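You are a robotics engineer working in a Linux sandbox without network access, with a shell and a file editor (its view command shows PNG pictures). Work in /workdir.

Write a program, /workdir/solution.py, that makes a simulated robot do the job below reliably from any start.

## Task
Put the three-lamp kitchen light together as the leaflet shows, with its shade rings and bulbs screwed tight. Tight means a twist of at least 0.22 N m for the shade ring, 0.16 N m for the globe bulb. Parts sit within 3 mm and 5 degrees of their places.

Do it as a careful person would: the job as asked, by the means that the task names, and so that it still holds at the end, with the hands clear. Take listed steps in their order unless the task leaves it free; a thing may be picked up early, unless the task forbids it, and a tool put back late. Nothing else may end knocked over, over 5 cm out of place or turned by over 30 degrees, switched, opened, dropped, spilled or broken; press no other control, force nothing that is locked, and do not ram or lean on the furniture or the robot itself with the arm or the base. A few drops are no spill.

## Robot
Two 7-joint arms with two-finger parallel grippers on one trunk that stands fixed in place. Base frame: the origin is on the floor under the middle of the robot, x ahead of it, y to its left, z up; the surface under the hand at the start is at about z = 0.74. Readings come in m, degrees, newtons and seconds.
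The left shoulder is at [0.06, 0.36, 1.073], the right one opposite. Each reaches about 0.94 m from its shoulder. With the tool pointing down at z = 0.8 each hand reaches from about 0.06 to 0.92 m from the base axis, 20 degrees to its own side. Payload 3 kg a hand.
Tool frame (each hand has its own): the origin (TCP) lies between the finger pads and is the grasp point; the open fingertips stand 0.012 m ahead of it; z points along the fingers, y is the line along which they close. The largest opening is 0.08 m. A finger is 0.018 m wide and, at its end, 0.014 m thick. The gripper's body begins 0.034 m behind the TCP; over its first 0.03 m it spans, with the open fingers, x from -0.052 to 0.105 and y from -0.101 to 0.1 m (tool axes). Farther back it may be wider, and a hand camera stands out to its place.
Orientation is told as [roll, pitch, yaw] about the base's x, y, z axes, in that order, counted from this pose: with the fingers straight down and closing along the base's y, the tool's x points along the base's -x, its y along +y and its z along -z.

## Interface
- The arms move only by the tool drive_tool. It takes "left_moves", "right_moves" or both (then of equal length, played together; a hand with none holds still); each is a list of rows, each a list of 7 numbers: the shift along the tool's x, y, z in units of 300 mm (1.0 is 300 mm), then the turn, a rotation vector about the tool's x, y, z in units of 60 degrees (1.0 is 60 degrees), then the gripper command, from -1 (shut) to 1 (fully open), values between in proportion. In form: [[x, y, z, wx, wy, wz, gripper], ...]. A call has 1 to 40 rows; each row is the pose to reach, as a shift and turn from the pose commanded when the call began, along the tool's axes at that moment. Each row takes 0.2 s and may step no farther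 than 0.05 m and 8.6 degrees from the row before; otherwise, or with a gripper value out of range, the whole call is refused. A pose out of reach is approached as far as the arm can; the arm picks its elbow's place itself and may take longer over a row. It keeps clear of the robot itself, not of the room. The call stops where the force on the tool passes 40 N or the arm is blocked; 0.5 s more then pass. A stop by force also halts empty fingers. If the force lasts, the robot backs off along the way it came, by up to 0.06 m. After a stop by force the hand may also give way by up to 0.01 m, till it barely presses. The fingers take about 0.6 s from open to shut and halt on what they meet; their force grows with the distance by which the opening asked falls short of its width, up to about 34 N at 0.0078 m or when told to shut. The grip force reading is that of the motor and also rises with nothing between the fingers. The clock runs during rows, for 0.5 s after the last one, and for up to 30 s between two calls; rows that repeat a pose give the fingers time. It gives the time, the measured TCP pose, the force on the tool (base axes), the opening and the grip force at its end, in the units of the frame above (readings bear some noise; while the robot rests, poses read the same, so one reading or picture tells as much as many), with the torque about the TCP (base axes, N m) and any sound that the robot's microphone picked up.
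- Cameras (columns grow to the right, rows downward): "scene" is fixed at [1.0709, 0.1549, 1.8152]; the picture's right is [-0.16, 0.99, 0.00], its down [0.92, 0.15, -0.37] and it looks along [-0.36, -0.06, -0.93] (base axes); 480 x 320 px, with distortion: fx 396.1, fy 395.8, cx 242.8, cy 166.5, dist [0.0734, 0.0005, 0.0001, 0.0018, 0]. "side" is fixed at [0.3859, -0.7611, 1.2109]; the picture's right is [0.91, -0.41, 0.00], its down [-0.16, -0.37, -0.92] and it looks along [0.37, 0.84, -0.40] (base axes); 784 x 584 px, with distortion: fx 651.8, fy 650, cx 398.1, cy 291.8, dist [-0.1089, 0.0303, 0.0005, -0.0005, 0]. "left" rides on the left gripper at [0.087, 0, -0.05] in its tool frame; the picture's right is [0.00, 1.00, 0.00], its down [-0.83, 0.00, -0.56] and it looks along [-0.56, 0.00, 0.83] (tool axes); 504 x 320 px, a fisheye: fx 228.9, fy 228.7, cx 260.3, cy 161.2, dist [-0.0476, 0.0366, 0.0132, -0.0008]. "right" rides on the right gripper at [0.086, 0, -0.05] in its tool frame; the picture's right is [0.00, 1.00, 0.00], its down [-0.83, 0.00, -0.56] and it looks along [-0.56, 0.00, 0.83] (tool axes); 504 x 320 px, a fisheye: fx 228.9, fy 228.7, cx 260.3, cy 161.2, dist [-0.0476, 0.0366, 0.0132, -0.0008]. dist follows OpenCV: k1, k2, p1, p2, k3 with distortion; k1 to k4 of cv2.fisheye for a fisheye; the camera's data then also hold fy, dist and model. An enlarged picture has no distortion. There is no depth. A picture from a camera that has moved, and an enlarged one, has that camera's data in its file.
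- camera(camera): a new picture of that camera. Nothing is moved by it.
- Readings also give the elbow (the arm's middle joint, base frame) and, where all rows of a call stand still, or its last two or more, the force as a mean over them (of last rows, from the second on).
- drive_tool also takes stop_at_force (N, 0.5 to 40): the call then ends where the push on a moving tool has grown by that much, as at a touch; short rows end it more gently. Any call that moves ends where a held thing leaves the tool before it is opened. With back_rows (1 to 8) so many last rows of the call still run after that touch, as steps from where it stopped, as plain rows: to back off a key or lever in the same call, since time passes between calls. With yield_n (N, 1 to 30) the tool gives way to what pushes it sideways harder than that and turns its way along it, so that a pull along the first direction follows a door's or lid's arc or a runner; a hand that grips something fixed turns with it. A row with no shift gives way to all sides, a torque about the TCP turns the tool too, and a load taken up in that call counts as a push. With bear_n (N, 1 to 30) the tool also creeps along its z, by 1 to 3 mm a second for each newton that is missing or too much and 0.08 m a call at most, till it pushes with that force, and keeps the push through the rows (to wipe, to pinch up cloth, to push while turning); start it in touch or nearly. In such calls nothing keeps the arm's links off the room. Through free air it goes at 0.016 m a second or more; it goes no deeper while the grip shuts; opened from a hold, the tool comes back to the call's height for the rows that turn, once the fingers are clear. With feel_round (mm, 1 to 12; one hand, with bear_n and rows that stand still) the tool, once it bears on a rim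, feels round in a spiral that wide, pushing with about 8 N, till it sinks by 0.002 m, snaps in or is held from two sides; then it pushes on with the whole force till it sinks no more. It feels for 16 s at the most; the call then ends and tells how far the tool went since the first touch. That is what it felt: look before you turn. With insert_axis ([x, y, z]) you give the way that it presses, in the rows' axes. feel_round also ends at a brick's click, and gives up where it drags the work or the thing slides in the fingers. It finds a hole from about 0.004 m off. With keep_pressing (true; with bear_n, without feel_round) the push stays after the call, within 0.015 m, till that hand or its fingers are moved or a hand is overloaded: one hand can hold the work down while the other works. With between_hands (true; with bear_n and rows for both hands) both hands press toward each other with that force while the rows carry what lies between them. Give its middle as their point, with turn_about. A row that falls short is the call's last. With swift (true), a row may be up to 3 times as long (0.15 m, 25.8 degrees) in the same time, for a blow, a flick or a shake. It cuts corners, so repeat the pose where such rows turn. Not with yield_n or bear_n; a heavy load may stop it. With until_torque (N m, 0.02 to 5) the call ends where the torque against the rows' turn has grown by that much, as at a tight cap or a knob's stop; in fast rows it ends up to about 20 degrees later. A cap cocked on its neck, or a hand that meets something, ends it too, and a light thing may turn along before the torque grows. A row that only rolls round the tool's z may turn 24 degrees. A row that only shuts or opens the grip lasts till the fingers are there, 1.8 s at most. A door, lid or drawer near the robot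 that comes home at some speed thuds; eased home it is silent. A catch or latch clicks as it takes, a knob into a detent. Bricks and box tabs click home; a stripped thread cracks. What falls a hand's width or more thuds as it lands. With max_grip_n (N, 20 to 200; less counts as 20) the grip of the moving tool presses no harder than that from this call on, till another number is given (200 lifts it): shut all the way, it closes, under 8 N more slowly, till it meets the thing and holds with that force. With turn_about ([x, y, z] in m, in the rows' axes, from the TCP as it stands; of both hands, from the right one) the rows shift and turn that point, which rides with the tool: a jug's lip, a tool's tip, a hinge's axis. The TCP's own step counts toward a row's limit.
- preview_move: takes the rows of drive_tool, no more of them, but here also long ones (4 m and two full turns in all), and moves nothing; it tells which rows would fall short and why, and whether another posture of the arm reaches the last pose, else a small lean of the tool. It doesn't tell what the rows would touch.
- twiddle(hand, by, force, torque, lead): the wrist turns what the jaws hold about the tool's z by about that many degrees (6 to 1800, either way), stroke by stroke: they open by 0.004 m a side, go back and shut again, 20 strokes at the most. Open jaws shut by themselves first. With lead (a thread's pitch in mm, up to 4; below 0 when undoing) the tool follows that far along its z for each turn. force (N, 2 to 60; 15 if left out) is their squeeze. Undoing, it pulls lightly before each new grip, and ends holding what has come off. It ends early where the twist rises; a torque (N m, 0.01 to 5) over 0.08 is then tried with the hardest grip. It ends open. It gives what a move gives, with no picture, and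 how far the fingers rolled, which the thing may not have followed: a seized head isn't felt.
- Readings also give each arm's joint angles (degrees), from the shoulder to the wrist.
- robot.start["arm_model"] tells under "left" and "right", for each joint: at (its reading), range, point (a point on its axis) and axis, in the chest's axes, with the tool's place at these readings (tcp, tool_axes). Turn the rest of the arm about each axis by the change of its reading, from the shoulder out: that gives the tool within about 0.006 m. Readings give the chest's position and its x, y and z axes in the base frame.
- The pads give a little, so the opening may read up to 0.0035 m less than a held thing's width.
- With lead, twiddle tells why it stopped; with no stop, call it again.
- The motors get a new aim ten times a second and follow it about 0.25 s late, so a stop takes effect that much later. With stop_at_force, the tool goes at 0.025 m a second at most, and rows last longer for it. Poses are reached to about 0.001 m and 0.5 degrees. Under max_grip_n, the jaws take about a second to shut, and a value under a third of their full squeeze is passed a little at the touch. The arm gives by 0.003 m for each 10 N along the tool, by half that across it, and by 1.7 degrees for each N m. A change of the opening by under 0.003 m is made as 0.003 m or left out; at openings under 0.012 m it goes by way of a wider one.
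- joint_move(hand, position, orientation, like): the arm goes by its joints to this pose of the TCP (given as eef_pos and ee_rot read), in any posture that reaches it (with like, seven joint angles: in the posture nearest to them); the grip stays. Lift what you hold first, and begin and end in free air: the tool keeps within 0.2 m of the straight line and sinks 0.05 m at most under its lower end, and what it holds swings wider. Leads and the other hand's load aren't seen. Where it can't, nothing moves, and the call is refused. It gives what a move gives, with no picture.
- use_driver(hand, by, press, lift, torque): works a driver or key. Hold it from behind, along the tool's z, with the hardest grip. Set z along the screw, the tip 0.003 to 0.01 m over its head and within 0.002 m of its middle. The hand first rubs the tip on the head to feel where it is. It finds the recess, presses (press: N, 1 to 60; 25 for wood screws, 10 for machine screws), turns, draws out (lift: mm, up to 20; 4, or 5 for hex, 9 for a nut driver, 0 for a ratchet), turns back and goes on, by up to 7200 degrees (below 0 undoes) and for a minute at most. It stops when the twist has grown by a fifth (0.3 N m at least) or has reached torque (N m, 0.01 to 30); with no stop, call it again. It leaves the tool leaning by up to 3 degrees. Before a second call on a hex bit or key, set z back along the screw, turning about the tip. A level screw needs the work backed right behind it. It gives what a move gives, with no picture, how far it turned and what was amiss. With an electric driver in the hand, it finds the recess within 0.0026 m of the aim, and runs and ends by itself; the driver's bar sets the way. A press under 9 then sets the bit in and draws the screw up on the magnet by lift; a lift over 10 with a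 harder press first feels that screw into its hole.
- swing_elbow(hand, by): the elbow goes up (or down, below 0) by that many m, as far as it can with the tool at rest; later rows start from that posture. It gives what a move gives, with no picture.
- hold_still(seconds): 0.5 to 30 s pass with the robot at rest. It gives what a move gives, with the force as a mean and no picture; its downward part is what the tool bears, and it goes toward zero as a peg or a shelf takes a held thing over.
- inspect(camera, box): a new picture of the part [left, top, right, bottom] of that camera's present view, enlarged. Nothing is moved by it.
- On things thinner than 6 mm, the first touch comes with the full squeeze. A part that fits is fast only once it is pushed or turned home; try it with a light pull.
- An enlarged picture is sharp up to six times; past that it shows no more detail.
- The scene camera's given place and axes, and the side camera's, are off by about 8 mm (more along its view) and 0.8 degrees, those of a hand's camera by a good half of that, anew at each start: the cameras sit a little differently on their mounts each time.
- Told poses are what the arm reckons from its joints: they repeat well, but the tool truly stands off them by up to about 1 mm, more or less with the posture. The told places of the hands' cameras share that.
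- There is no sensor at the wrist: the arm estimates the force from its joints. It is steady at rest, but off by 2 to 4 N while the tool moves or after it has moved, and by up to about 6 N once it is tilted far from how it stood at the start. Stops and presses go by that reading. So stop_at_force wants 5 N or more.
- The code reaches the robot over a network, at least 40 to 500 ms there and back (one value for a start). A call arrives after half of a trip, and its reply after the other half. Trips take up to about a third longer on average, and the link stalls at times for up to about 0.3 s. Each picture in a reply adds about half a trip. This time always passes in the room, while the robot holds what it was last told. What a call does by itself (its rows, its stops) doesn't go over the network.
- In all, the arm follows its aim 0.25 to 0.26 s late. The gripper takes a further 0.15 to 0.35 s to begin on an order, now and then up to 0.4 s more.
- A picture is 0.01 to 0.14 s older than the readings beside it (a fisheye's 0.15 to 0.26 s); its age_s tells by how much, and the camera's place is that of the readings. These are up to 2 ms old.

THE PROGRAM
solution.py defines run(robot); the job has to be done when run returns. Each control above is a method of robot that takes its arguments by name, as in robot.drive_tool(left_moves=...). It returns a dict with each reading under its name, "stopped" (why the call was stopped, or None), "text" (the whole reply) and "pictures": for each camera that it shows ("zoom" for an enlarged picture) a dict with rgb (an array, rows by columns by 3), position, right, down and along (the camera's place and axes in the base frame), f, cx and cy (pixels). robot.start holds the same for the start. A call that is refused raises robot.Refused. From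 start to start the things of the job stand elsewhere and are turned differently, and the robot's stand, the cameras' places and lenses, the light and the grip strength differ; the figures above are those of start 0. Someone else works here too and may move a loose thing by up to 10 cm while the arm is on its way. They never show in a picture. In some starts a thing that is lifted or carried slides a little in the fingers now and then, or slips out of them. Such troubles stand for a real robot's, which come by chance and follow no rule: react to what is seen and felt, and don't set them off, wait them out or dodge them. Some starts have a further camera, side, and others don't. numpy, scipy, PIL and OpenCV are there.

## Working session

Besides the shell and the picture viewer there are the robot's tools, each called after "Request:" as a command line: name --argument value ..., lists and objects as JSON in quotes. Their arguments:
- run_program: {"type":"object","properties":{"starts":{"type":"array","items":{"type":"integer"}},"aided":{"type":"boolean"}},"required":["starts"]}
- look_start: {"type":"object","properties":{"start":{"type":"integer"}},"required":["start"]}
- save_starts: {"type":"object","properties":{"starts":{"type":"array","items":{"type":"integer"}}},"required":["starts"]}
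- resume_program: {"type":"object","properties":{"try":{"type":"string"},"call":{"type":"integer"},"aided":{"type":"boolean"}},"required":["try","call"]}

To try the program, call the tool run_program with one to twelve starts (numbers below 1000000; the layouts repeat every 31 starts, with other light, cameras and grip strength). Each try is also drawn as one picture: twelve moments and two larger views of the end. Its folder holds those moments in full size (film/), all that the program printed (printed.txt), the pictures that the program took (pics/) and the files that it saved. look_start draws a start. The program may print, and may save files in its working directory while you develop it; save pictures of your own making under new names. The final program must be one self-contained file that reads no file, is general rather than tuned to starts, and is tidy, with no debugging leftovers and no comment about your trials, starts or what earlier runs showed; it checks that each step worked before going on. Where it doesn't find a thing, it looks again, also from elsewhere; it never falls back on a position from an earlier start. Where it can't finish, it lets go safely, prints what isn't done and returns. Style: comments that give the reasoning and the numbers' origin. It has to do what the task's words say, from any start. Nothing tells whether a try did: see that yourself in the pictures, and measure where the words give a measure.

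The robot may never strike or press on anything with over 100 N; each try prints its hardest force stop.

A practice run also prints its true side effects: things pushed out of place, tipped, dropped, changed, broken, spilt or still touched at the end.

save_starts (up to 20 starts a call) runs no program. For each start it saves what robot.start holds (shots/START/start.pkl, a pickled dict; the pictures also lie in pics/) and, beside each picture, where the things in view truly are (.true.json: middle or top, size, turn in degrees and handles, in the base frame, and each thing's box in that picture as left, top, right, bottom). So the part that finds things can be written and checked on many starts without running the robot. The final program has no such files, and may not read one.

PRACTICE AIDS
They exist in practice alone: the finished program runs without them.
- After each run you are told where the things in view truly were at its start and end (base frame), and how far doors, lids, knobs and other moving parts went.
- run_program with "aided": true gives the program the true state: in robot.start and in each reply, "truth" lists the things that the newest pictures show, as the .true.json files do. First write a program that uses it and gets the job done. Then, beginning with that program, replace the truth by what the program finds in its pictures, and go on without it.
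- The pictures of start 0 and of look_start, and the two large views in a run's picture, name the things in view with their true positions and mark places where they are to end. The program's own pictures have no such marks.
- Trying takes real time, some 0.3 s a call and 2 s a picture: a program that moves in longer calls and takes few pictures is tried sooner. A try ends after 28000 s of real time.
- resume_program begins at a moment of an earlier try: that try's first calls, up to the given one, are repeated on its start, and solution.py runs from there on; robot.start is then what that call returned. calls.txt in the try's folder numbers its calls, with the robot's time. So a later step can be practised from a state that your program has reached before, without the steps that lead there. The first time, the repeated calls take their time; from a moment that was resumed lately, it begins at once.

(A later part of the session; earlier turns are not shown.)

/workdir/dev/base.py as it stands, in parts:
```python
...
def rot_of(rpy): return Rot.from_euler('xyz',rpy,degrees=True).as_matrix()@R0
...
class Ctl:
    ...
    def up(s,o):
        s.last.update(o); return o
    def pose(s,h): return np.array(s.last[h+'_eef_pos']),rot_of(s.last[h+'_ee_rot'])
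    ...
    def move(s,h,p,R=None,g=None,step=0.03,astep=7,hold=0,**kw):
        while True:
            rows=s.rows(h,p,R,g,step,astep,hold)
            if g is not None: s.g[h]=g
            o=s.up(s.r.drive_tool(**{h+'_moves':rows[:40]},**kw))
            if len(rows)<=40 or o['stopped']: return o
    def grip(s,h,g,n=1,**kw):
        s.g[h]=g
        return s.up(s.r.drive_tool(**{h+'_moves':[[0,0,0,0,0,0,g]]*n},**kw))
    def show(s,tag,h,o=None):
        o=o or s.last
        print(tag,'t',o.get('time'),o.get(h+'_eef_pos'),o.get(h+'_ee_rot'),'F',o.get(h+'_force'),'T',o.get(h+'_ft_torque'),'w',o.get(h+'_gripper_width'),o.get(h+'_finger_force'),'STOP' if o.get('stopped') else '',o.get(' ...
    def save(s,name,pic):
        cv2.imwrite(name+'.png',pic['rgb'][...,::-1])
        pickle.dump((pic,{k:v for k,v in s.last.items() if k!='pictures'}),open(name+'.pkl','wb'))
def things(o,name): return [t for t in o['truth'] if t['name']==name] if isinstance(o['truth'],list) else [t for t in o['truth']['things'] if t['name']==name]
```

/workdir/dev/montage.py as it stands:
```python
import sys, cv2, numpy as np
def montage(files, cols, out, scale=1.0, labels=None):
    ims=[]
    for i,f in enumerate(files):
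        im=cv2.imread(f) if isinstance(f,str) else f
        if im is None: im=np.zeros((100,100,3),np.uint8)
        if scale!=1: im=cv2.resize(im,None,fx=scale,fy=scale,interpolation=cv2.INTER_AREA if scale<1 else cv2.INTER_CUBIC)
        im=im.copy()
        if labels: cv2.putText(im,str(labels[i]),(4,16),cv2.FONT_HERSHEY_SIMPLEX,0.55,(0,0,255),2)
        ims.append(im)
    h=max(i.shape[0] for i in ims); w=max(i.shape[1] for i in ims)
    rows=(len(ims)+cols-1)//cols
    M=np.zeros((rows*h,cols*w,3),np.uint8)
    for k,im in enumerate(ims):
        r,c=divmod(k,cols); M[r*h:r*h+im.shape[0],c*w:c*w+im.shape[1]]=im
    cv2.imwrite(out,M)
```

```bash
cd /workdir; cat dev/base.py > solution.py; cat >> solution.py <<'E'
def run(robot):
    c=Ctl(robot)
    o=c.move('left',[0.80,0.13,0.95],rot_of([0,-25,0]))
    o=robot.inspect(camera='left',box=[60,70,200,210])
    o=robot.inspect(camera='left',box=[170,70,310,210])
    o=robot.inspect(camera='left',box=[60,170,200,310])
    o=robot.inspect(camera='left',box=[170,170,310,310])
    o=c.move('left',[0.808,0.13,0.90],rot_of([0,0,0]))
    for x in (0.83,0.84,0.85,0.87):
        o=robot.preview_move(left_moves=[[-(x-0.808)/0.3,0,0.05/0.3,0,0,0,1]]); print(x,o['text'], [k for k in o])
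    o=c.move('left',[0.808,0.13,0.82],rot_of([0,0,0]),step=0.015); c.show('down','left')
    o=c.grip('left',-1); c.show('grip','left'); print(o['text'])
    o=c.up(robot.hold_still(seconds=0.5)); c.show('still','left')
    o=c.move('left',[0.808,0.13,0.83],step=0.003,hold=3); c.show('lift','left'); print(o['truth'] if 'truth' in o else None)
    o=robot.camera(camera='side'); print(things(o,'three-lamp light bar'))
    o=c.move('left',[0.74,0.10,0.83],rot_of([0,0,0]),step=0.01,hold=3); c.show('moved','left')
    o=c.move('left',[0.74,0.10,0.819],rot_of([0,0,0]),step=0.003,hold=3); c.show('set','left')
    o=c.grip('left',1); c.show('open','left')
    o=c.move('left',[0.74,0.10,0.95])
    o=robot.camera(camera='side'); print(things(o,'three-lamp light bar'))
E
```

```text
(no output)
```

Request:
run_program --starts '[0]' --aided true

```text
start 0: the program ran to its end; ended at 28 s after 20 calls; force stops 0; side effects: none; picture: runs/004_start0/film.png
truly, at the start (base frame, m): three-lamp light bar middle [0.808, 0.13, 0.793], turned -97.0 degrees; brass sleeve middle [0.586, 0.347, 0.757], turned -84.0 degrees; barn shade middle [0.654, 0.502, 0.757], turned -98.0 degrees; brass sleeve middle [0.67, 0.304, 0.757], turned -80.0 degrees; barn shade middle [0.882, 0.467, 0.757], turned -100.0 degrees; brass sleeve middle [0.627, 0.211, 0.757], turned -104.0 degrees; barn shade middle [0.824, -0.265, 0.757], turned -90.0 degrees; shade ring middle [0.643, 0.09, 0.748], turned -109.0 degrees; globe bulb middle [0.683, -0.223, 0.783], turned -98.0 degrees; shade ring middle [0.658, 0.007, 0.748], turned -90.0 degrees; globe bulb middle [0.674, -0.287, 0.783], turned -98.0 degrees; shade ring middle [0.631, -0.099, 0.748], turned -108.0 degrees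; globe bulb middle [0.665, -0.352, 0.783], turned -98.0 degrees; bulb holder card middle [0.674, -0.287, 0.752], turned -98.0 degrees
truly, at the end (base frame, m): three-lamp light bar middle [0.741, 0.1, 0.793], turned -97.0 degrees; brass sleeve middle [0.586, 0.347, 0.757], turned -84.0 degrees; barn shade middle [0.654, 0.502, 0.757], turned -98.0 degrees; brass sleeve middle [0.67, 0.304, 0.757], turned -80.0 degrees; barn shade middle [0.882, 0.467, 0.757], turned -100.0 degrees; brass sleeve middle [0.627, 0.211, 0.757], turned -104.0 degrees; barn shade middle [0.824, -0.265, 0.757], turned -90.0 degrees; shade ring middle [0.643, 0.09, 0.748], turned -109.0 degrees; globe bulb middle [0.683, -0.223, 0.783], turned -98.0 degrees; shade ring middle [0.658, 0.007, 0.748], turned -90.0 degrees; globe bulb middle [0.674, -0.287, 0.783], turned -98.0 degrees; shade ring middle [0.631, -0.099, 0.748], turned -108.0 degrees; globe bulb middle [0.665, -0.352, 0.783], turned -98.0 degrees; leaflet middle [1.067, -0.031, 0.873], turned -99.0 degrees; bulb holder card middle [0.674, -0.287, 0.752], turned -98.0 degrees
}, {'name': 'barn shade', 'centre': [0.654, 0.502, 0.757], 'size': [0.145, 0.145, 0.034], 'yaw': -98.0, 'tilt': 0, 'foot_top_z': [0.74, 0.774]}, {'name': 'brass sleeve', 'centre': [0.67, 0.304, 0.757], 'size': [0.048, 0.048, 0.035], 'yaw': -80.0, 'tilt': 0, 'foot_top_z': [0.74, 0.775]}, {'name': 'barn shade', 'centre': [0.882, 0.467, 0.757], 'size': [0.145, 0.145, 0.034], 'yaw': -100.0, 'tilt': 0, 'foot_top_z': [0.74, 0.774]}, {'name': 'brass sleeve', 'centre': [0.627, 0.211, 0.757], 'size': [0.048, 0.048, 0.035], 'yaw': -104.0, 'tilt': 0, 'foot_top_z': [0.74, 0.775]}, {'name': 'barn shade', 'centre': [0.824, -0.265, 0.757], 'size': [0.145, 0.145, 0.034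], 'yaw': -90.0, 'tilt': 0, 'foot_top_z': [0.74, 0.774]}, {'name': 'shade ring', 'centre': [0.643, 0.09, 0.748], 'size': [0.054, 0.054, 0.016], 'yaw': -109.0, 'tilt': 0, 'foot_top_z': [0.74, 0.756]}, {'name': 'globe bulb', 'centre': [0.683, -0.223, 0.783], 'size': [0.047, 0.047, 0.077], 'yaw': -98.0, 'tilt': 0, 'foot_top_z': [0.744, 0.821]}, {'name': 'shade ring', 'centre': [0.658, 0.007, 0.748], 'size': [0.054, 0.054, 0.016], 'yaw': -90.0, 'tilt': 0, 'foot_top_z': [0.74, 0.756]}, {'name': 'globe bulb', 'centre': [0.674, -0.287, 0.783], 'size': [0.047, 0.047, 0.077], 'yaw': -98.0, 'tilt': 0, 'foot_top_z': [0.744, 0.821]}, {'name': 'shade ring', 'centre': [0.631, -0.099, 0.748], 'size': [0.054, 0.054, 0.016], 'yaw': -108.0, 'tilt': 0, 'foot_top_z': [0.74, 0.756]}, {'name': 'globe bulb', 'centre': [0.665, -0.352, 0.783], 'size': [0.047, 0.047, 0.077], 'yaw': -98.0, 'tilt': 0, 'foot_top_z': [0.744, 0.821]}, {'name': 'leaflet', 'centre': [1.067, -0.031, 0.873], 'size': [0.42, 0.193, 0.265], 'yaw': -99.0, 'tilt': 0, 'foot_top_z': [0.74, 1.005]}, {'name': 'bulb holder card', 'centre': [0.674, -0.287, 0.752], 'size': [0.2, 0.064, 0.024], 'yaw': -98.0, 'tilt': 0, 'foot_top_z': [0.74, 0.764]}]
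[{'name': 'three-lamp light bar', 'centre': [0.808, 0.13, 0.797], 'size': [0.46, 0.08, 0.105], 'yaw': -97.0, 'tilt': 0, 'foot_top_z': [0.744, 0.851]}]
moved t 20.4 [0.7399, 0.1001, 0.8346] [-0.1, -0.1, -0.3] F [0.0, 0.4, -14.7] T [0.12, 0.07, -0.01] w 0.0388 34.0  
set t 23.2 [0.74, 0.1002, 0.8203] [0.0, -0.1, 0.3] F [-2.2, 0.7, -10.4] T [-0.01, -0.13, 0.14] w 0.0388 34.1  
open t 25.4 [0.7399, 0.1, 0.8198] [-0.1, -0.3, 0.3] F [-0.7, -0.5, 0.6] T [0.22, 0.07, -0.07] w 0.0794 0.0  
[{'name': 'three-lamp light bar', 'centre': [0.741, 0.1, 0.793], 'size': [0.46, 0.08, 0.105], 'yaw': -97.0, 'tilt': 0, 'foot_top_z': [0.74, 0.845]}]
```

```bash
cd /workdir; grep -v "^\[{'name': 'three-lamp light bar'.*brass" runs/004_start0/printed.txt | cut -c1-600; ls runs/004_start0/pics | grep png; python3 - <<'E'
import sys,glob; sys.path.insert(0,'dev')
from montage import montage
import cv2
fs=sorted(glob.glob('runs/004_start0/pics/*zoom.png'))
montage([cv2.imread(f)[::-1,::-1] for f in fs[::-1]],2,'tmp/m1.png',1.2)
E
```

```text
0.83 every row is in reach ['stopped', 'text', 'every row is in reach', 'truth', 'pictures']
0.84 left hand would fall short: row 1 (row 1: the arm is stretched; short by 0.009 m and 0.0 degrees; no clear posture reaches the last pose from here; it does with the tool turned by [0.0, -30.0, 0.0] degrees about the base axes) ['stopped', 'text', 'left hand would fall short', 'truth', 'pictures']
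0.85 left hand would fall short: row 1 (row 1: the arm is stretched; short by 0.023 m and 0.0 degrees; no clear posture reaches the last pose from here; it does with the tool turned by [0.0, -30.0, 0.0] degrees about the base axes) ['stopped', 'text', 'left hand would fall short', 'truth', 'pictures']
0.87 left hand would fall short: row 1 (row 1: the arm is stretched; short by 0.046 m and 0.0 degrees; no clear posture reaches the last pose from here) ['stopped', 'text', 'left hand would fall short', 'truth', 'pictures']
down t 10.7 [0.808, 0.1299, 0.8201] [0.4, 0.0, -0.1] F [-0.4, 1.6, 0.5] T [-0.06, 0.02, 0.16] w 0.0801 0.0  
grip t 12.9 [0.8081, 0.1302, 0.8202] [0.4, 0.0, 0.0] F [-0.1, 1.3, 0.5] T [-0.04, -0.04, 0.12] w 0.0388 33.6  
time: 12.9
left_eef_pos: [0.8081, 0.1302, 0.8202]
left_ee_rot: [0.4, 0.0, 0.0]
left_force: [-0.1, 1.3, 0.5]
left_mean force: [-0.1, 1.27, 0.46]
left_ft_torque: [-0.04, -0.04, 0.12]
left_gripper_width: 0.0388
left_finger_force: 33.6
left_joint angles: [14.4, 63.3, 5.0, 55.8, -5.6, 61.2, 19.3]
left_elbow: [0.3668, 0.2741, 1.141]
right_eef_pos: [0.535, -0.2436, 1.099]
right_ee_rot: [0.0, 0.0, 0.0]
right_force: [-0.7, 0.4, 0.4]
right_mean force: [-0.61, 0.4, 0.34]
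right_ft_torque: [-0.2, -0.3, 0.13]
right_gripper_width: 0.0801
right_finger_force: 0.2
right_joint angles: [6.9, -11.3, 6.5, 127.0, 1.4, 64.2, 12.7]
right_elbow: [0.077, -0.349, 1.3991]
left joints allow a turn about the tool's z of: [240.0, -110.0]
chest position: [0.0001, -0.0001, 1.0731]
chest axes: [[1.0, 0.0, 0.0], [0.0, 1.0, 0.0], [0.0, 0.0, 1.0]]
still t 14.2 [0.8081, 0.1302, 0.8202] [0.4, 0.0, 0.0] F [-0.2, 1.2, 0.5] T [-0.04, -0.1, 0.12] w 0.0388 34.4  
lift t 16.6 [0.8078, 0.1301, 0.8245] [0.4, 0.1, 0.0] F [-0.7, 0.8, -15.1] T [-0.03, 0.03, -0.01] w 0.0388 33.6  
[{'name': 'three-lamp light bar', 'centre': [0.808, 0.13, 0.797], 'size': [0.46, 0.08, 0.105], 'yaw': -97.0, 'tilt': 0, 'foot_top_z': [0.744, 0.851]}]
moved t 20.4 [0.7399, 0.1001, 0.8346] [-0.1, -0.1, -0.3] F [0.0, 0.4, -14.7] T [0.12, 0.07, -0.01] w 0.0388 34.0  
set t 23.2 [0.74, 0.1002, 0.8203] [0.0, -0.1, 0.3] F [-2.2, 0.7, -10.4] T [-0.01, -0.13, 0.14] w 0.0388 34.1  
open t 25.4 [0.7399, 0.1, 0.8198] [-0.1, -0.3, 0.3] F [-0.7, -0.5, 0.6] T [0.22, 0.07, -0.07] w 0.0794 0.0  
[{'name': 'three-lamp light bar', 'centre': [0.741, 0.1, 0.793], 'size': [0.46, 0.08, 0.105], 'yaw': -97.0, 'tilt': 0, 'foot_top_z': [0.74, 0.845]}]
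000_left.png
000_right.png
000_scene.png
000_side.png
002_zoom.png
003_zoom.png
004_zoom.png
005_zoom.png
017_side.png
024_side.png
```

View /workdir/tmp/m1.png

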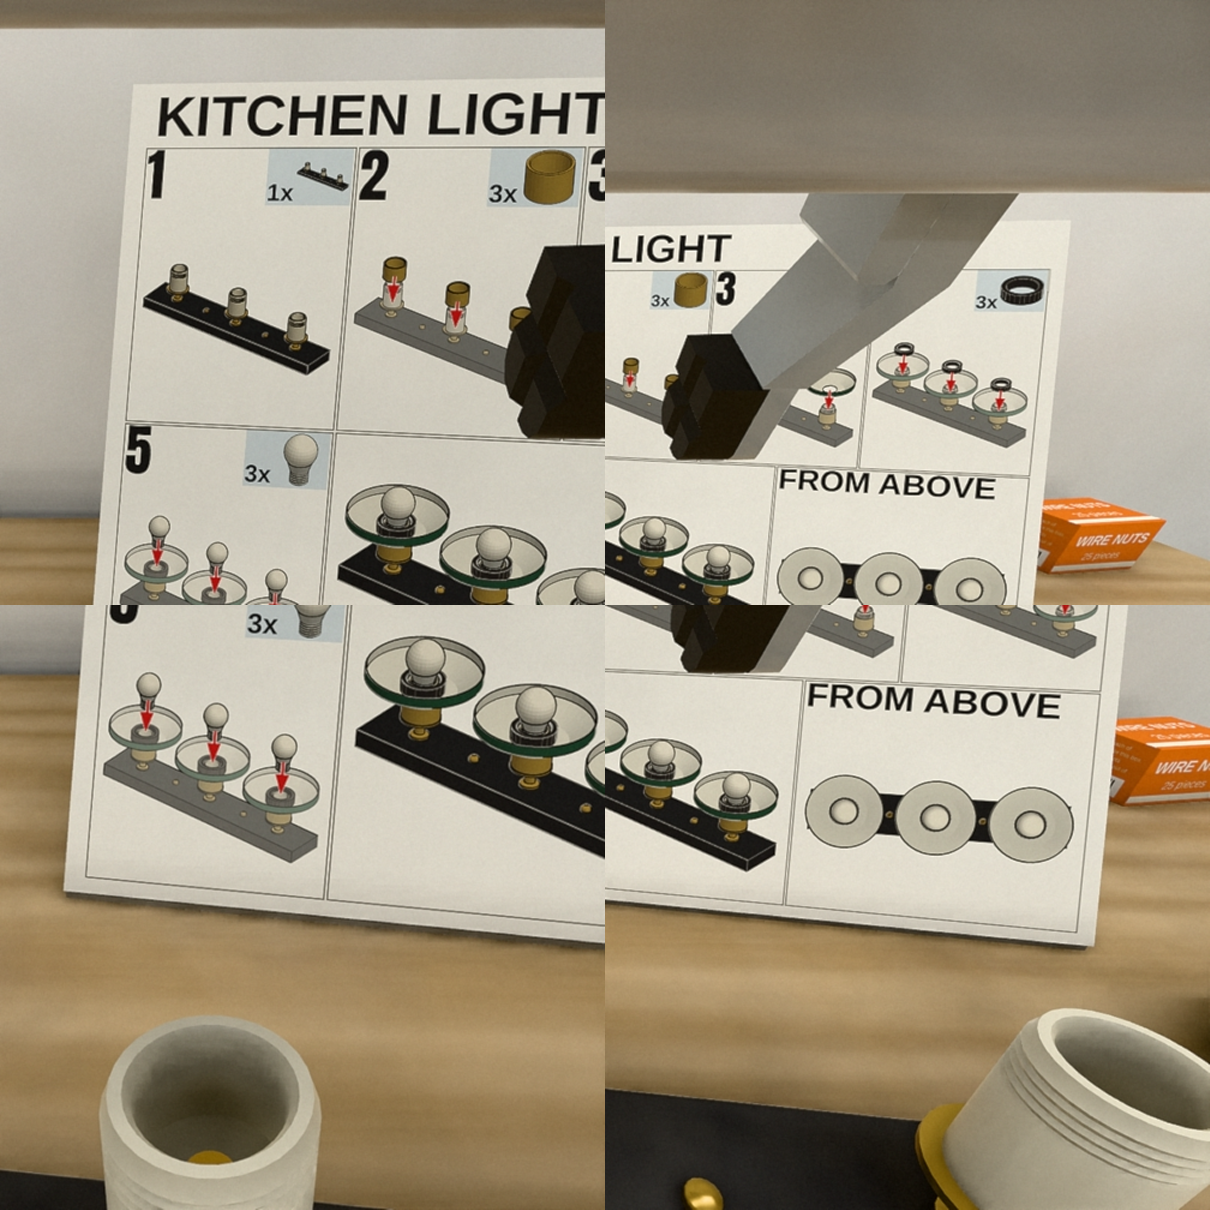

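```bash
cd /workdir; cat >> dev/base.py <<'E'
def project(p,P):
    P=np.atleast_2d(P)-p['position']; M=np.array([p['right'],p['down'],p['along']]); q=P@M.T
    x,y=q[:,0]/q[:,2],q[:,1]/q[:,2]; fy=p.get('fy',p['f'])
    if p.get('model')=='fisheye':
        r=np.hypot(q[:,0],q[:,1])+1e-12; th=np.arctan2(r,q[:,2]); k=p['dist']
        td=th*(1+k[0]*th**2+k[1]*th**4+k[2]*th**6+k[3]*th**8); x,y=q[:,0]/r*td,q[:,1]/r*td
    elif p.get('model')=='radial':
        k1,k2,p1,p2,k3=p['dist']; r2=x*x+y*y; g=1+k1*r2+k2*r2**2+k3*r2**3
        x,y=x*g+2*p1*x*y+p2*(r2+2*x*x),y*g+p1*(r2+2*y*y)+2*p2*x*y
    return np.c_[p['cx']+p['f']*x,p['cy']+fy*y]
def campose(c,h):
    s=c.r.start; p=dict(s['pictures'][h]); p0=np.array(s[h+'_eef_pos']); Ra=rot_of(s[h+'_ee_rot']); p1,Rb=c.pose(h); D=Rb@Ra.T
    p['position']=p1+D@(p['position']-p0)
    for k in('right','down','along'): p[k]=D@p[k]
    return p
def zoom(c,cam,P,rad,name=None):
    p=campose(c,cam) if cam in('left','right') else c.r.start['pictures'][cam]
    u=project(p,P)[0]; half=max(p['f']*rad/np.linalg.norm(np.array(P)-p['position']),20); H,W=p['rgb'].shape[:2]
    box=[int(max(0,u[0]-half)),int(max(0,u[1]-half)),int(min(W,u[0]+half)),int(min(H,u[1]+half))]
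    o=c.r.inspect(camera=cam,box=box)
    if name: c.save(name,o['pictures']['zoom'])
    if 'truth' in o: c.truth=o['truth']
    return o
def tr(c,name,near):
    L=[t for t in c.truth if t['name']==name]
    if not L: return None
    t=min(L,key=lambda t:np.linalg.norm(np.array(t['centre'][:2])-near[:2])); return t['centre'],t['yaw'],t['tilt'],t['foot_top_z']
E
cat dev/base.py > solution.py; cat >> solution.py <<'E'
def run(robot):
    c=Ctl(robot); L='left'; D=rot_of([0,0,0])
    def go(h,p,R=None,**k):
        o=c.move(h,p,R,**k)
        if not o['stopped'] and np.linalg.norm(c.pose(h)[0]-p)>0.0006: o=c.move(h,p,R,hold=1)
        return o
    go(L,[0.808,0.13,0.90],D); go(L,[0.808,0.13,0.82],D,step=0.015); c.grip(L,-1)
    c.move(L,[0.808,0.13,0.83],step=0.003,hold=3); go(L,[0.776,0.159,0.828],D,step=0.01,hold=2)
    c.move(L,[0.776,0.159,0.817],D,step=0.003,hold=2); c.show('set',L); c.grip(L,1); go(L,[0.776,0.159,0.90],D)
    zoom(c,'side',[0.776,0.159,0.95],0.16,'hand0'); b=tr(c,'three-lamp light bar',np.array([.77,.16])); print(b)
    M=np.array([b[0][0],b[0][1],0.845]); a=np.radians(b[1]); u=np.array([np.cos(a),np.sin(a),0])
    k=0
    for yaw,z,dx,dy in [(0,.89,0,0),(80,.89,0,0),(-80,.89,0,0),(-160,.89,0,0),(0,.87,0,0),(0,.97,0,0),(0,.90,0,.05),(0,.90,0,-.05),(0,.90,-.06,0)]:
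        go(L,[M[0]+dx,M[1]+dy,z],rot_of([0,0,yaw])); zoom(c,L,M,0.032,f'cal{k}'); k+=1
        if k in(2,3): zoom(c,'side',[0.776,0.159,0.95],0.16,f'hand{k}')
    for s in(-1,1):
        P=M+s*0.17*u; go(L,[P[0],P[1],0.89],D); c.show('sock',L); zoom(c,L,P,0.032,f'sock{s}')
    S=np.array([0.627,0.211,0.775]); go(L,[S[0],S[1],0.89],D); go(L,[S[0],S[1],0.82],D); zoom(c,L,S,0.04,'sleeve')
    go(L,[S[0],S[1],0.763],D,step=0.015); c.grip(L,-1); c.show('grip sleeve',L); zoom(c,L,S,0.05,'sleeve_held')
    go(L,[S[0],S[1],0.89],D); go(L,[M[0],M[1],0.885],D); zoom(c,L,M+[0,0,0.02],0.06,'sleeve_over'); c.show('over',L)
    o=c.move(L,[M[0],M[1],0.805],D,step=0.005,stop_at_force=6); c.show('down',L); zoom(c,L,M,0.06,'sleeve_on'); print(tr(c,'brass sleeve',M))
    c.grip(L,0.6); go(L,[M[0],M[1],0.90],D,g=0.6); zoom(c,L,M,0.05,'sleeve_done'); print(tr(c,'brass sleeve',M))
    # shade
    H=np.array([0.654,0.502,0.774]); go(L,[H[0],H[1],0.90],D,g=1);  go(L,[H[0],H[1],0.86],D); zoom(c,L,H,0.09,'shade')
    Y=rot_of([0,0,90]); G=H+[-0.0715,0,0]
    go(L,[G[0],G[1],0.82],Y,g=-0.5); zoom(c,L,H,0.11,'shade_pre')
    o=c.move(L,[G[0],G[1],0.765],Y,step=0.003,stop_at_force=5); c.show('shade down',L); zoom(c,'side',G+[0.03,0,0.02],0.1,'shade_side'); print(tr(c,'barn shade',H))
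    zoom(c,L,H,0.11,'shade_touch')
    go(L,[G[0],G[1],0.82],Y); zoom(c,L,H,0.11); print(tr(c,'barn shade',H))
E
```

```text
(no output)
```

Request:
run_program --starts '[0]' --aided true

```text
start 0: the program ran to its end; ended at 117 s after 71 calls; force stops 0; side effects: none; picture: runs/005_start0/film.png
truly, at the start (base frame, m): three-lamp light bar middle [0.808, 0.13, 0.793], turned -97.0 degrees; brass sleeve middle [0.586, 0.347, 0.757], turned -84.0 degrees; barn shade middle [0.654, 0.502, 0.757], turned -98.0 degrees; brass sleeve middle [0.67, 0.304, 0.757], turned -80.0 degrees; barn shade middle [0.882, 0.467, 0.757], turned -100.0 degrees; brass sleeve middle [0.627, 0.211, 0.757], turned -104.0 degrees; barn shade middle [0.824, -0.265, 0.757], turned -90.0 degrees; shade ring middle [0.643, 0.09, 0.748], turned -109.0 degrees; globe bulb middle [0.683, -0.223, 0.783], turned -98.0 degrees; shade ring middle [0.658, 0.007, 0.748], turned -90.0 degrees; globe bulb middle [0.674, -0.287, 0.783], turned -98.0 degrees; shade ring middle [0.631, -0.099, 0.748], turned -108.0 degrees; globe bulb middle [0.665, -0.352, 0.783], turned -98.0 degrees; bulb holder card middle [0.674, -0.287, 0.752], turned -98.0 degrees
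truly, at the end (base frame, m): three-lamp light bar middle [0.775, 0.159, 0.793], turned -97.0 degrees; brass sleeve middle [0.586, 0.347, 0.757], turned -84.0 degrees; barn shade middle [0.651, 0.501, 0.757], turned -98.0 degrees; brass sleeve middle [0.67, 0.304, 0.757], turned -80.0 degrees; barn shade middle [0.882, 0.467, 0.757], turned -100.0 degrees; brass sleeve middle [0.633, 0.192, 0.757], turned -104.0 degrees; barn shade middle [0.824, -0.265, 0.757], turned -90.0 degrees; shade ring middle [0.643, 0.09, 0.748], turned -109.0 degrees; globe bulb middle [0.683, -0.223, 0.783], turned -98.0 degrees; shade ring middle [0.658, 0.007, 0.748], turned -90.0 degrees; globe bulb middle [0.674, -0.287, 0.783], turned -98.0 degrees; shade ring middle [0.631, -0.099, 0.748], turned -108.0 degrees; globe bulb middle [0.665, -0.352, 0.783], turned -98.0 degrees; bulb holder card middle [0.674, -0.287, 0.752], turned -98.0 degrees
set t 17.1 [0.7754, 0.1589, 0.8197] [0.0, 0.0, 0.0] F [-1.3, -1.7, -8.3] T [0.03, -0.53, 0.03] w 0.0388 33.9  
([0.775, 0.159, 0.793], -97.0, 0, [0.74, 0.845])
sock t 65.4 [0.7952, 0.3281, 0.8901] [0.2, -0.3, 0.2] F [-0.9, -0.4, -1.6] T [0.12, 0.08, -0.1] w 0.0801 0.0  
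sock t 70.7 [0.7541, -0.0107, 0.8897] [-0.3, 0.0, -0.2] F [-1.1, -0.6, 1.0] T [0.06, -0.04, -0.08] w 0.0801 0.0  
grip sleeve t 83.8 [0.6275, 0.2116, 0.7627] [0.1, 0.2, 0.3] F [-0.4, -0.2, 0.6] T [0.18, -0.01, 0.08] w 0.0465 33.6  
over t 88.3 [0.7748, 0.1585, 0.8851] [0.1, 0.1, -0.3] F [0.7, 1.0, -0.6] T [-0.03, 0.02, 0.05] w 0.0 24.0  
down t 91.5 [0.7753, 0.1589, 0.8577] [0.0, 0.0, 0.2] F [-1.1, 1.2, 1.1] T [0.05, -0.09, 0.02] w 0.0 23.9 STOP stopped in row 8 (left hand): the force on the tool changed by as much as was asked; the commanded pose now lies on the row's line, as far along as the tool got
([0.633, 0.192, 0.757], -104.0, 0, [0.74, 0.775])
([0.633, 0.192, 0.757], -104.0, 0, [0.74, 0.775])
shade down t 111.9 [0.583, 0.5023, 0.767] [0.2, -0.1, 89.6] F [-0.3, 0.1, 3.0] T [0.12, -0.12, -0.02] w 0.0196 0.5 STOP stopped in row 19 (left hand): the force on the tool changed by as much as was asked; the commanded pose now lies on the row's line, as far along as the tool got
([0.652, 0.502, 0.759], -98.0, 3, [0.738, 0.781])
([0.651, 0.501, 0.757], -98.0, 0, [0.74, 0.774])
```

```bash
cd /workdir; ls runs/005_start0 | tr '\n' ' '; sed -n 44,56p runs/005_start0/calls.txt; python3 - <<'E'
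import sys,glob; sys.path.insert(0,'dev')
from montage import montage
import cv2
d='runs/005_start0/'
montage([d+f+'.png' for f in ('hand0','hand2','hand3','shade_side')],2,'tmp/m1.png',0.9)
montage([d+f+'.png' for f in ('cal0','cal1','cal4','cal5','cal6','sleeve_held','shade_pre','shade_touch')],4,'tmp/m2.png',0.8)
E
```

```text
cal0.pkl cal0.png cal1.pkl cal1.png cal2.pkl cal2.png cal3.pkl cal3.png cal4.pkl cal4.png cal5.pkl cal5.png cal6.pkl cal6.png cal7.pkl cal7.png cal8.pkl cal8.png calls.txt film film.png hand0.pkl hand0.png hand2.pkl hand2.png hand3.pkl hand3.png pics printed.txt shade.pkl shade.png shade_pre.pkl shade_pre.png shade_side.pkl shade_side.png shade_touch.pkl shade_touch.png sleeve.pkl sleeve.png sleeve_done.pkl sleeve_done.png sleeve_held.pkl sleeve_held.png sleeve_on.pkl sleeve_on.png sleeve_over.pkl sleeve_over.png sock-1.pkl sock-1.png sock1.pkl sock1.png solution.py 44 75.4 s drive_tool
45 76.9 s drive_tool
46 78.2 s drive_tool
47 78.6 s inspect
48 80.5 s drive_tool
49 81.8 s drive_tool
50 83.8 s drive_tool
51 84.2 s inspect
52 86.2 s drive_tool
53 88.3 s drive_tool
54 88.8 s inspect
55 91.5 s drive_tool
56 91.9 s inspect
```

View /workdir/tmp/m1.png

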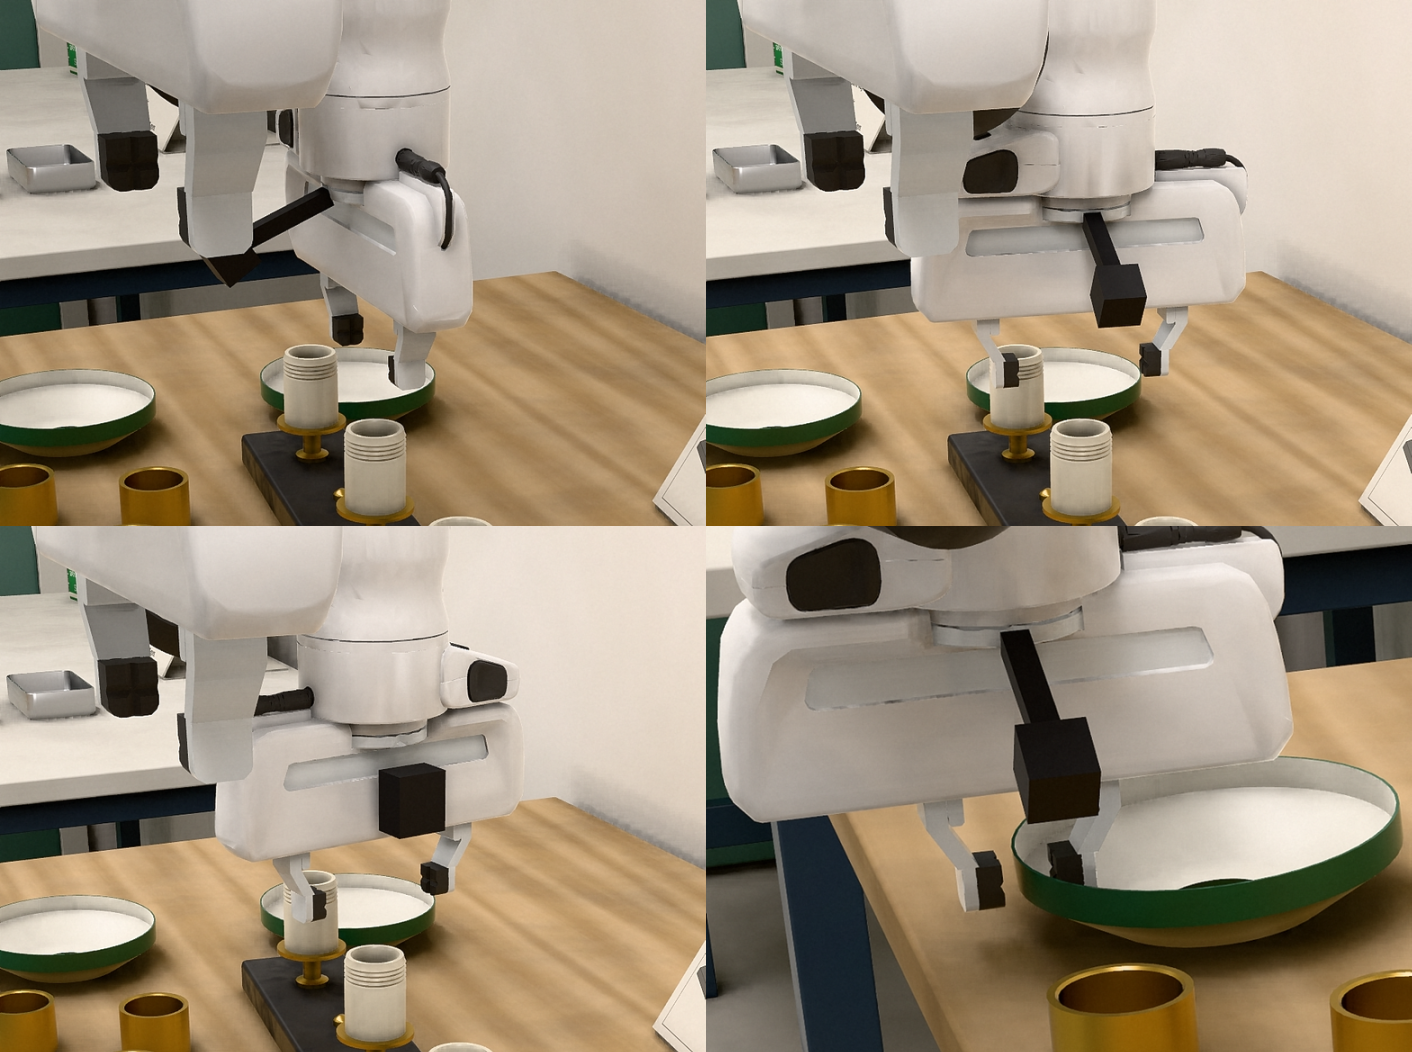

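View /workdir/tmp/m2.png

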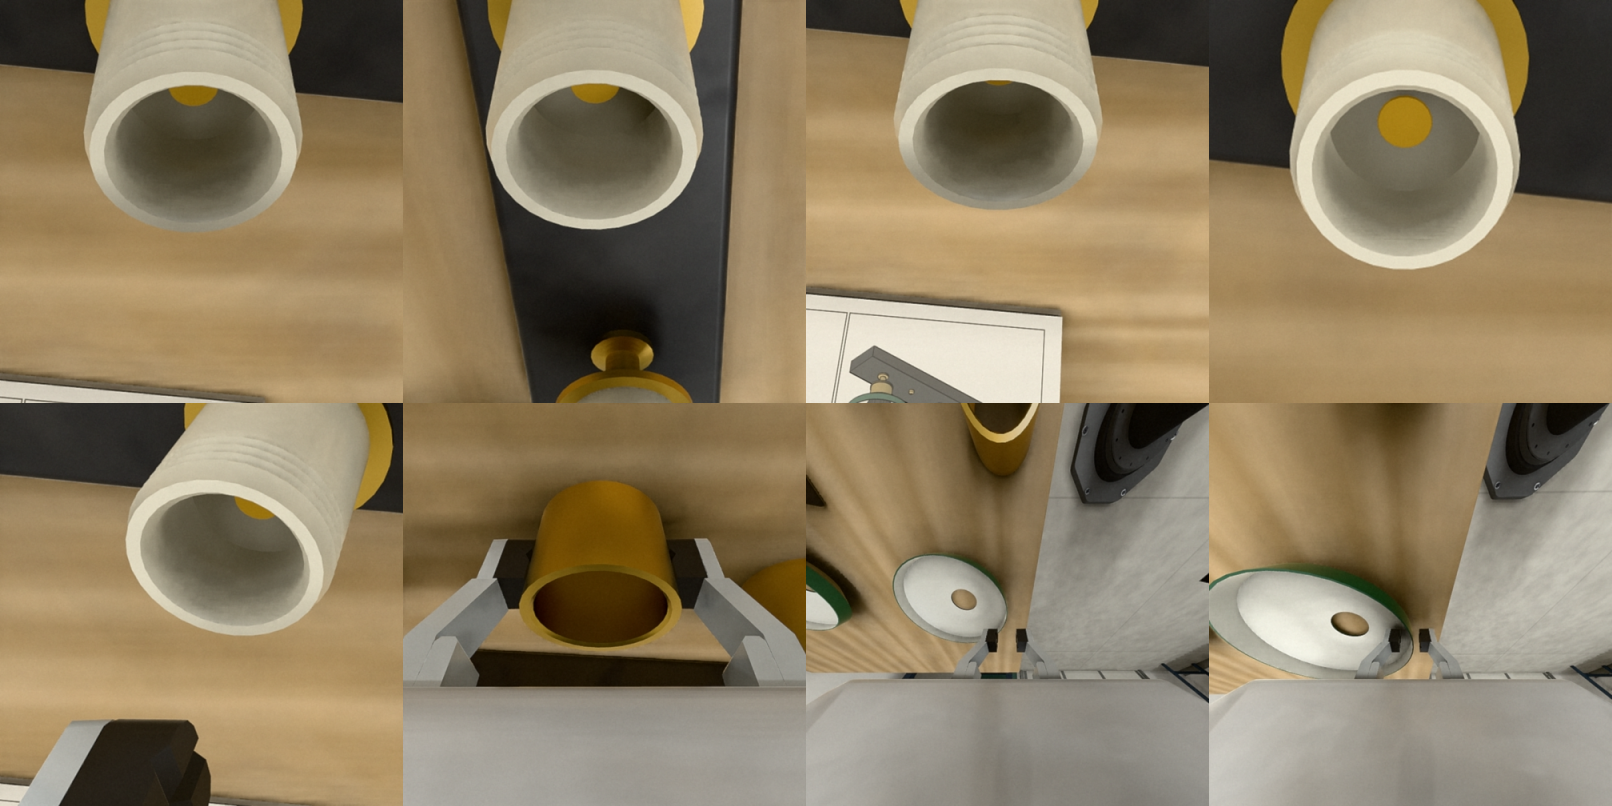

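```bash
cd /workdir; cat > dev/geo.py <<'E'
import sys; sys.path.insert(0,'/workdir/dev')
from base import *
from scipy.optimize import least_squares
from scipy.ndimage import map_coordinates, gaussian_filter
from montage import montage
np.set_printoptions(precision=4,suppress=True,linewidth=200)
def load(f): return pickle.load(open(f+'.pkl','rb'))
def rectify(p,c,half,res):
    n=int(2*half/res); g=(np.arange(n)-(n-1)/2)*res
    X,Y=np.meshgrid(c[0]+g,c[1]+g,indexing='ij')
    uv=project(p,np.c_[X.ravel(),Y.ravel(),np.full(X.size,c[2])]).astype(np.float32)
    return cv2.remap(p['rgb'],uv[:,0].reshape(n,n),uv[:,1].reshape(n,n),cv2.INTER_LINEAR)
def edgepts(p,c,r,w,sign=0,n=96):
    a=np.arange(n)*2*np.pi/n; rr=r+np.linspace(-w,w,41)
    P=np.stack([c[0]+np.cos(a)[:,None]*rr,c[1]+np.sin(a)[:,None]*rr,np.full((n,41),c[2])],-1)
    uv=project(p,P.reshape(-1,3)); im=gaussian_filter(p['rgb'].astype(float),(1,1,0))
    V=np.stack([map_coordinates(im[...,k],uv[:,::-1].T,order=1,mode='nearest') for k in range(3)],-1).reshape(n,41,3)
    G=np.gradient(V,axis=1); G=np.linalg.norm(G,axis=2) if sign==0 else sign*G.sum(2)
    k=G[:,1:-1].argmax(1)+1; i=np.arange(n); d=0.5*(G[i,k-1]-G[i,k+1])/(G[i,k-1]-2*G[i,k]+G[i,k+1]-1e-9)
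    rad=r-w+(k+np.clip(d,-1,1))*2*w/40
    return project(p,np.c_[c[0]+np.cos(a)*rad,c[1]+np.sin(a)*rad,np.full(n,c[2])]),G[i,k]
def back(p,uv,z):
    d=np.c_[(uv[:,0]-p['cx'])/p['f'],(uv[:,1]-p['cy'])/p['f'],np.ones(len(uv))]@np.array([p['right'],p['down'],p['along']])
    return p['position']+d*((z-p['position'][2])/d[:,2])[:,None]
def fitc(p,c,r,ws=(0.003,0.0015,0.0008),sign=0):
    c=np.array(c,float)
    for w in ws:
        uv,g=edgepts(p,c,r,w,sign); Q=back(p,uv,c[2])
        s=least_squares(lambda x:(np.linalg.norm(Q[:,:2]-x[:2],axis=1)-x[2])*1e3,[c[0],c[1],r],loss='cauchy',f_scale=0.15)
        c[:2]=s.x[:2]; r=s.x[2]
    return c,r,uv[np.abs(s.fun)<0.25],np.median(np.abs(s.fun))
E
python3 - <<'E'
from dev.geo import *
d='runs/005_start0/'
M=np.array([.775,.159,.845])
ims=[]
for k in range(9):
    p,s=load(d+f'cal{k}'); ims.append(rectify(p,M,0.03,0.0002)[...,::-1])
    print(k,s['left_eef_pos'],s['left_ee_rot'],p['f'],p['cx'],p['cy'])
p,s=load(d+'sleeve'); ims.append(rectify(p,[.627,.211,.775],0.03,0.0002)[...,::-1])
p,s=load(d+'shade'); ims.append(rectify(p,[.654,.502,.774],0.09,0.0006)[...,::-1])
p,s=load(d+'shade'); ims.append(rectify(p,[.654,.502,.742],0.03,0.0002)[...,::-1])
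montage(ims,4,'tmp/m1.png')
E
```

```text
0 [0.7753, 0.1589, 0.8904] [0.0, -0.1, 0.0] 931.4 243.8 112.4
1 [0.7747, 0.1588, 0.8898] [0.2, 0.1, 80.4] 928.5 248.7 103.5
2 [0.7751, 0.1586, 0.8903] [0.1, -0.1, -80.6] 931.4 243.8 112.4
3 [0.7748, 0.1587, 0.8901] [-0.2, 0.0, -160.0] 929.4 243.8 107.8
4 [0.7755, 0.1591, 0.8701] [-0.1, 0.0, 0.3] 777.3 244.7 22.4
5 [0.7751, 0.1584, 0.9702] [0.0, 0.1, 0.1] 1469.8 243.6 466.1
6 [0.7759, 0.2086, 0.8999] [0.0, 0.2, 0.1] 925.6 619.1 159.0
7 [0.7746, 0.1083, 0.9008] [0.1, 0.1, -0.1] 924.7 -129.8 154.2
8 [0.7157, 0.1592, 0.9006] [0.1, 0.1, 0.4] 1200.1 250.5 -200.6
```

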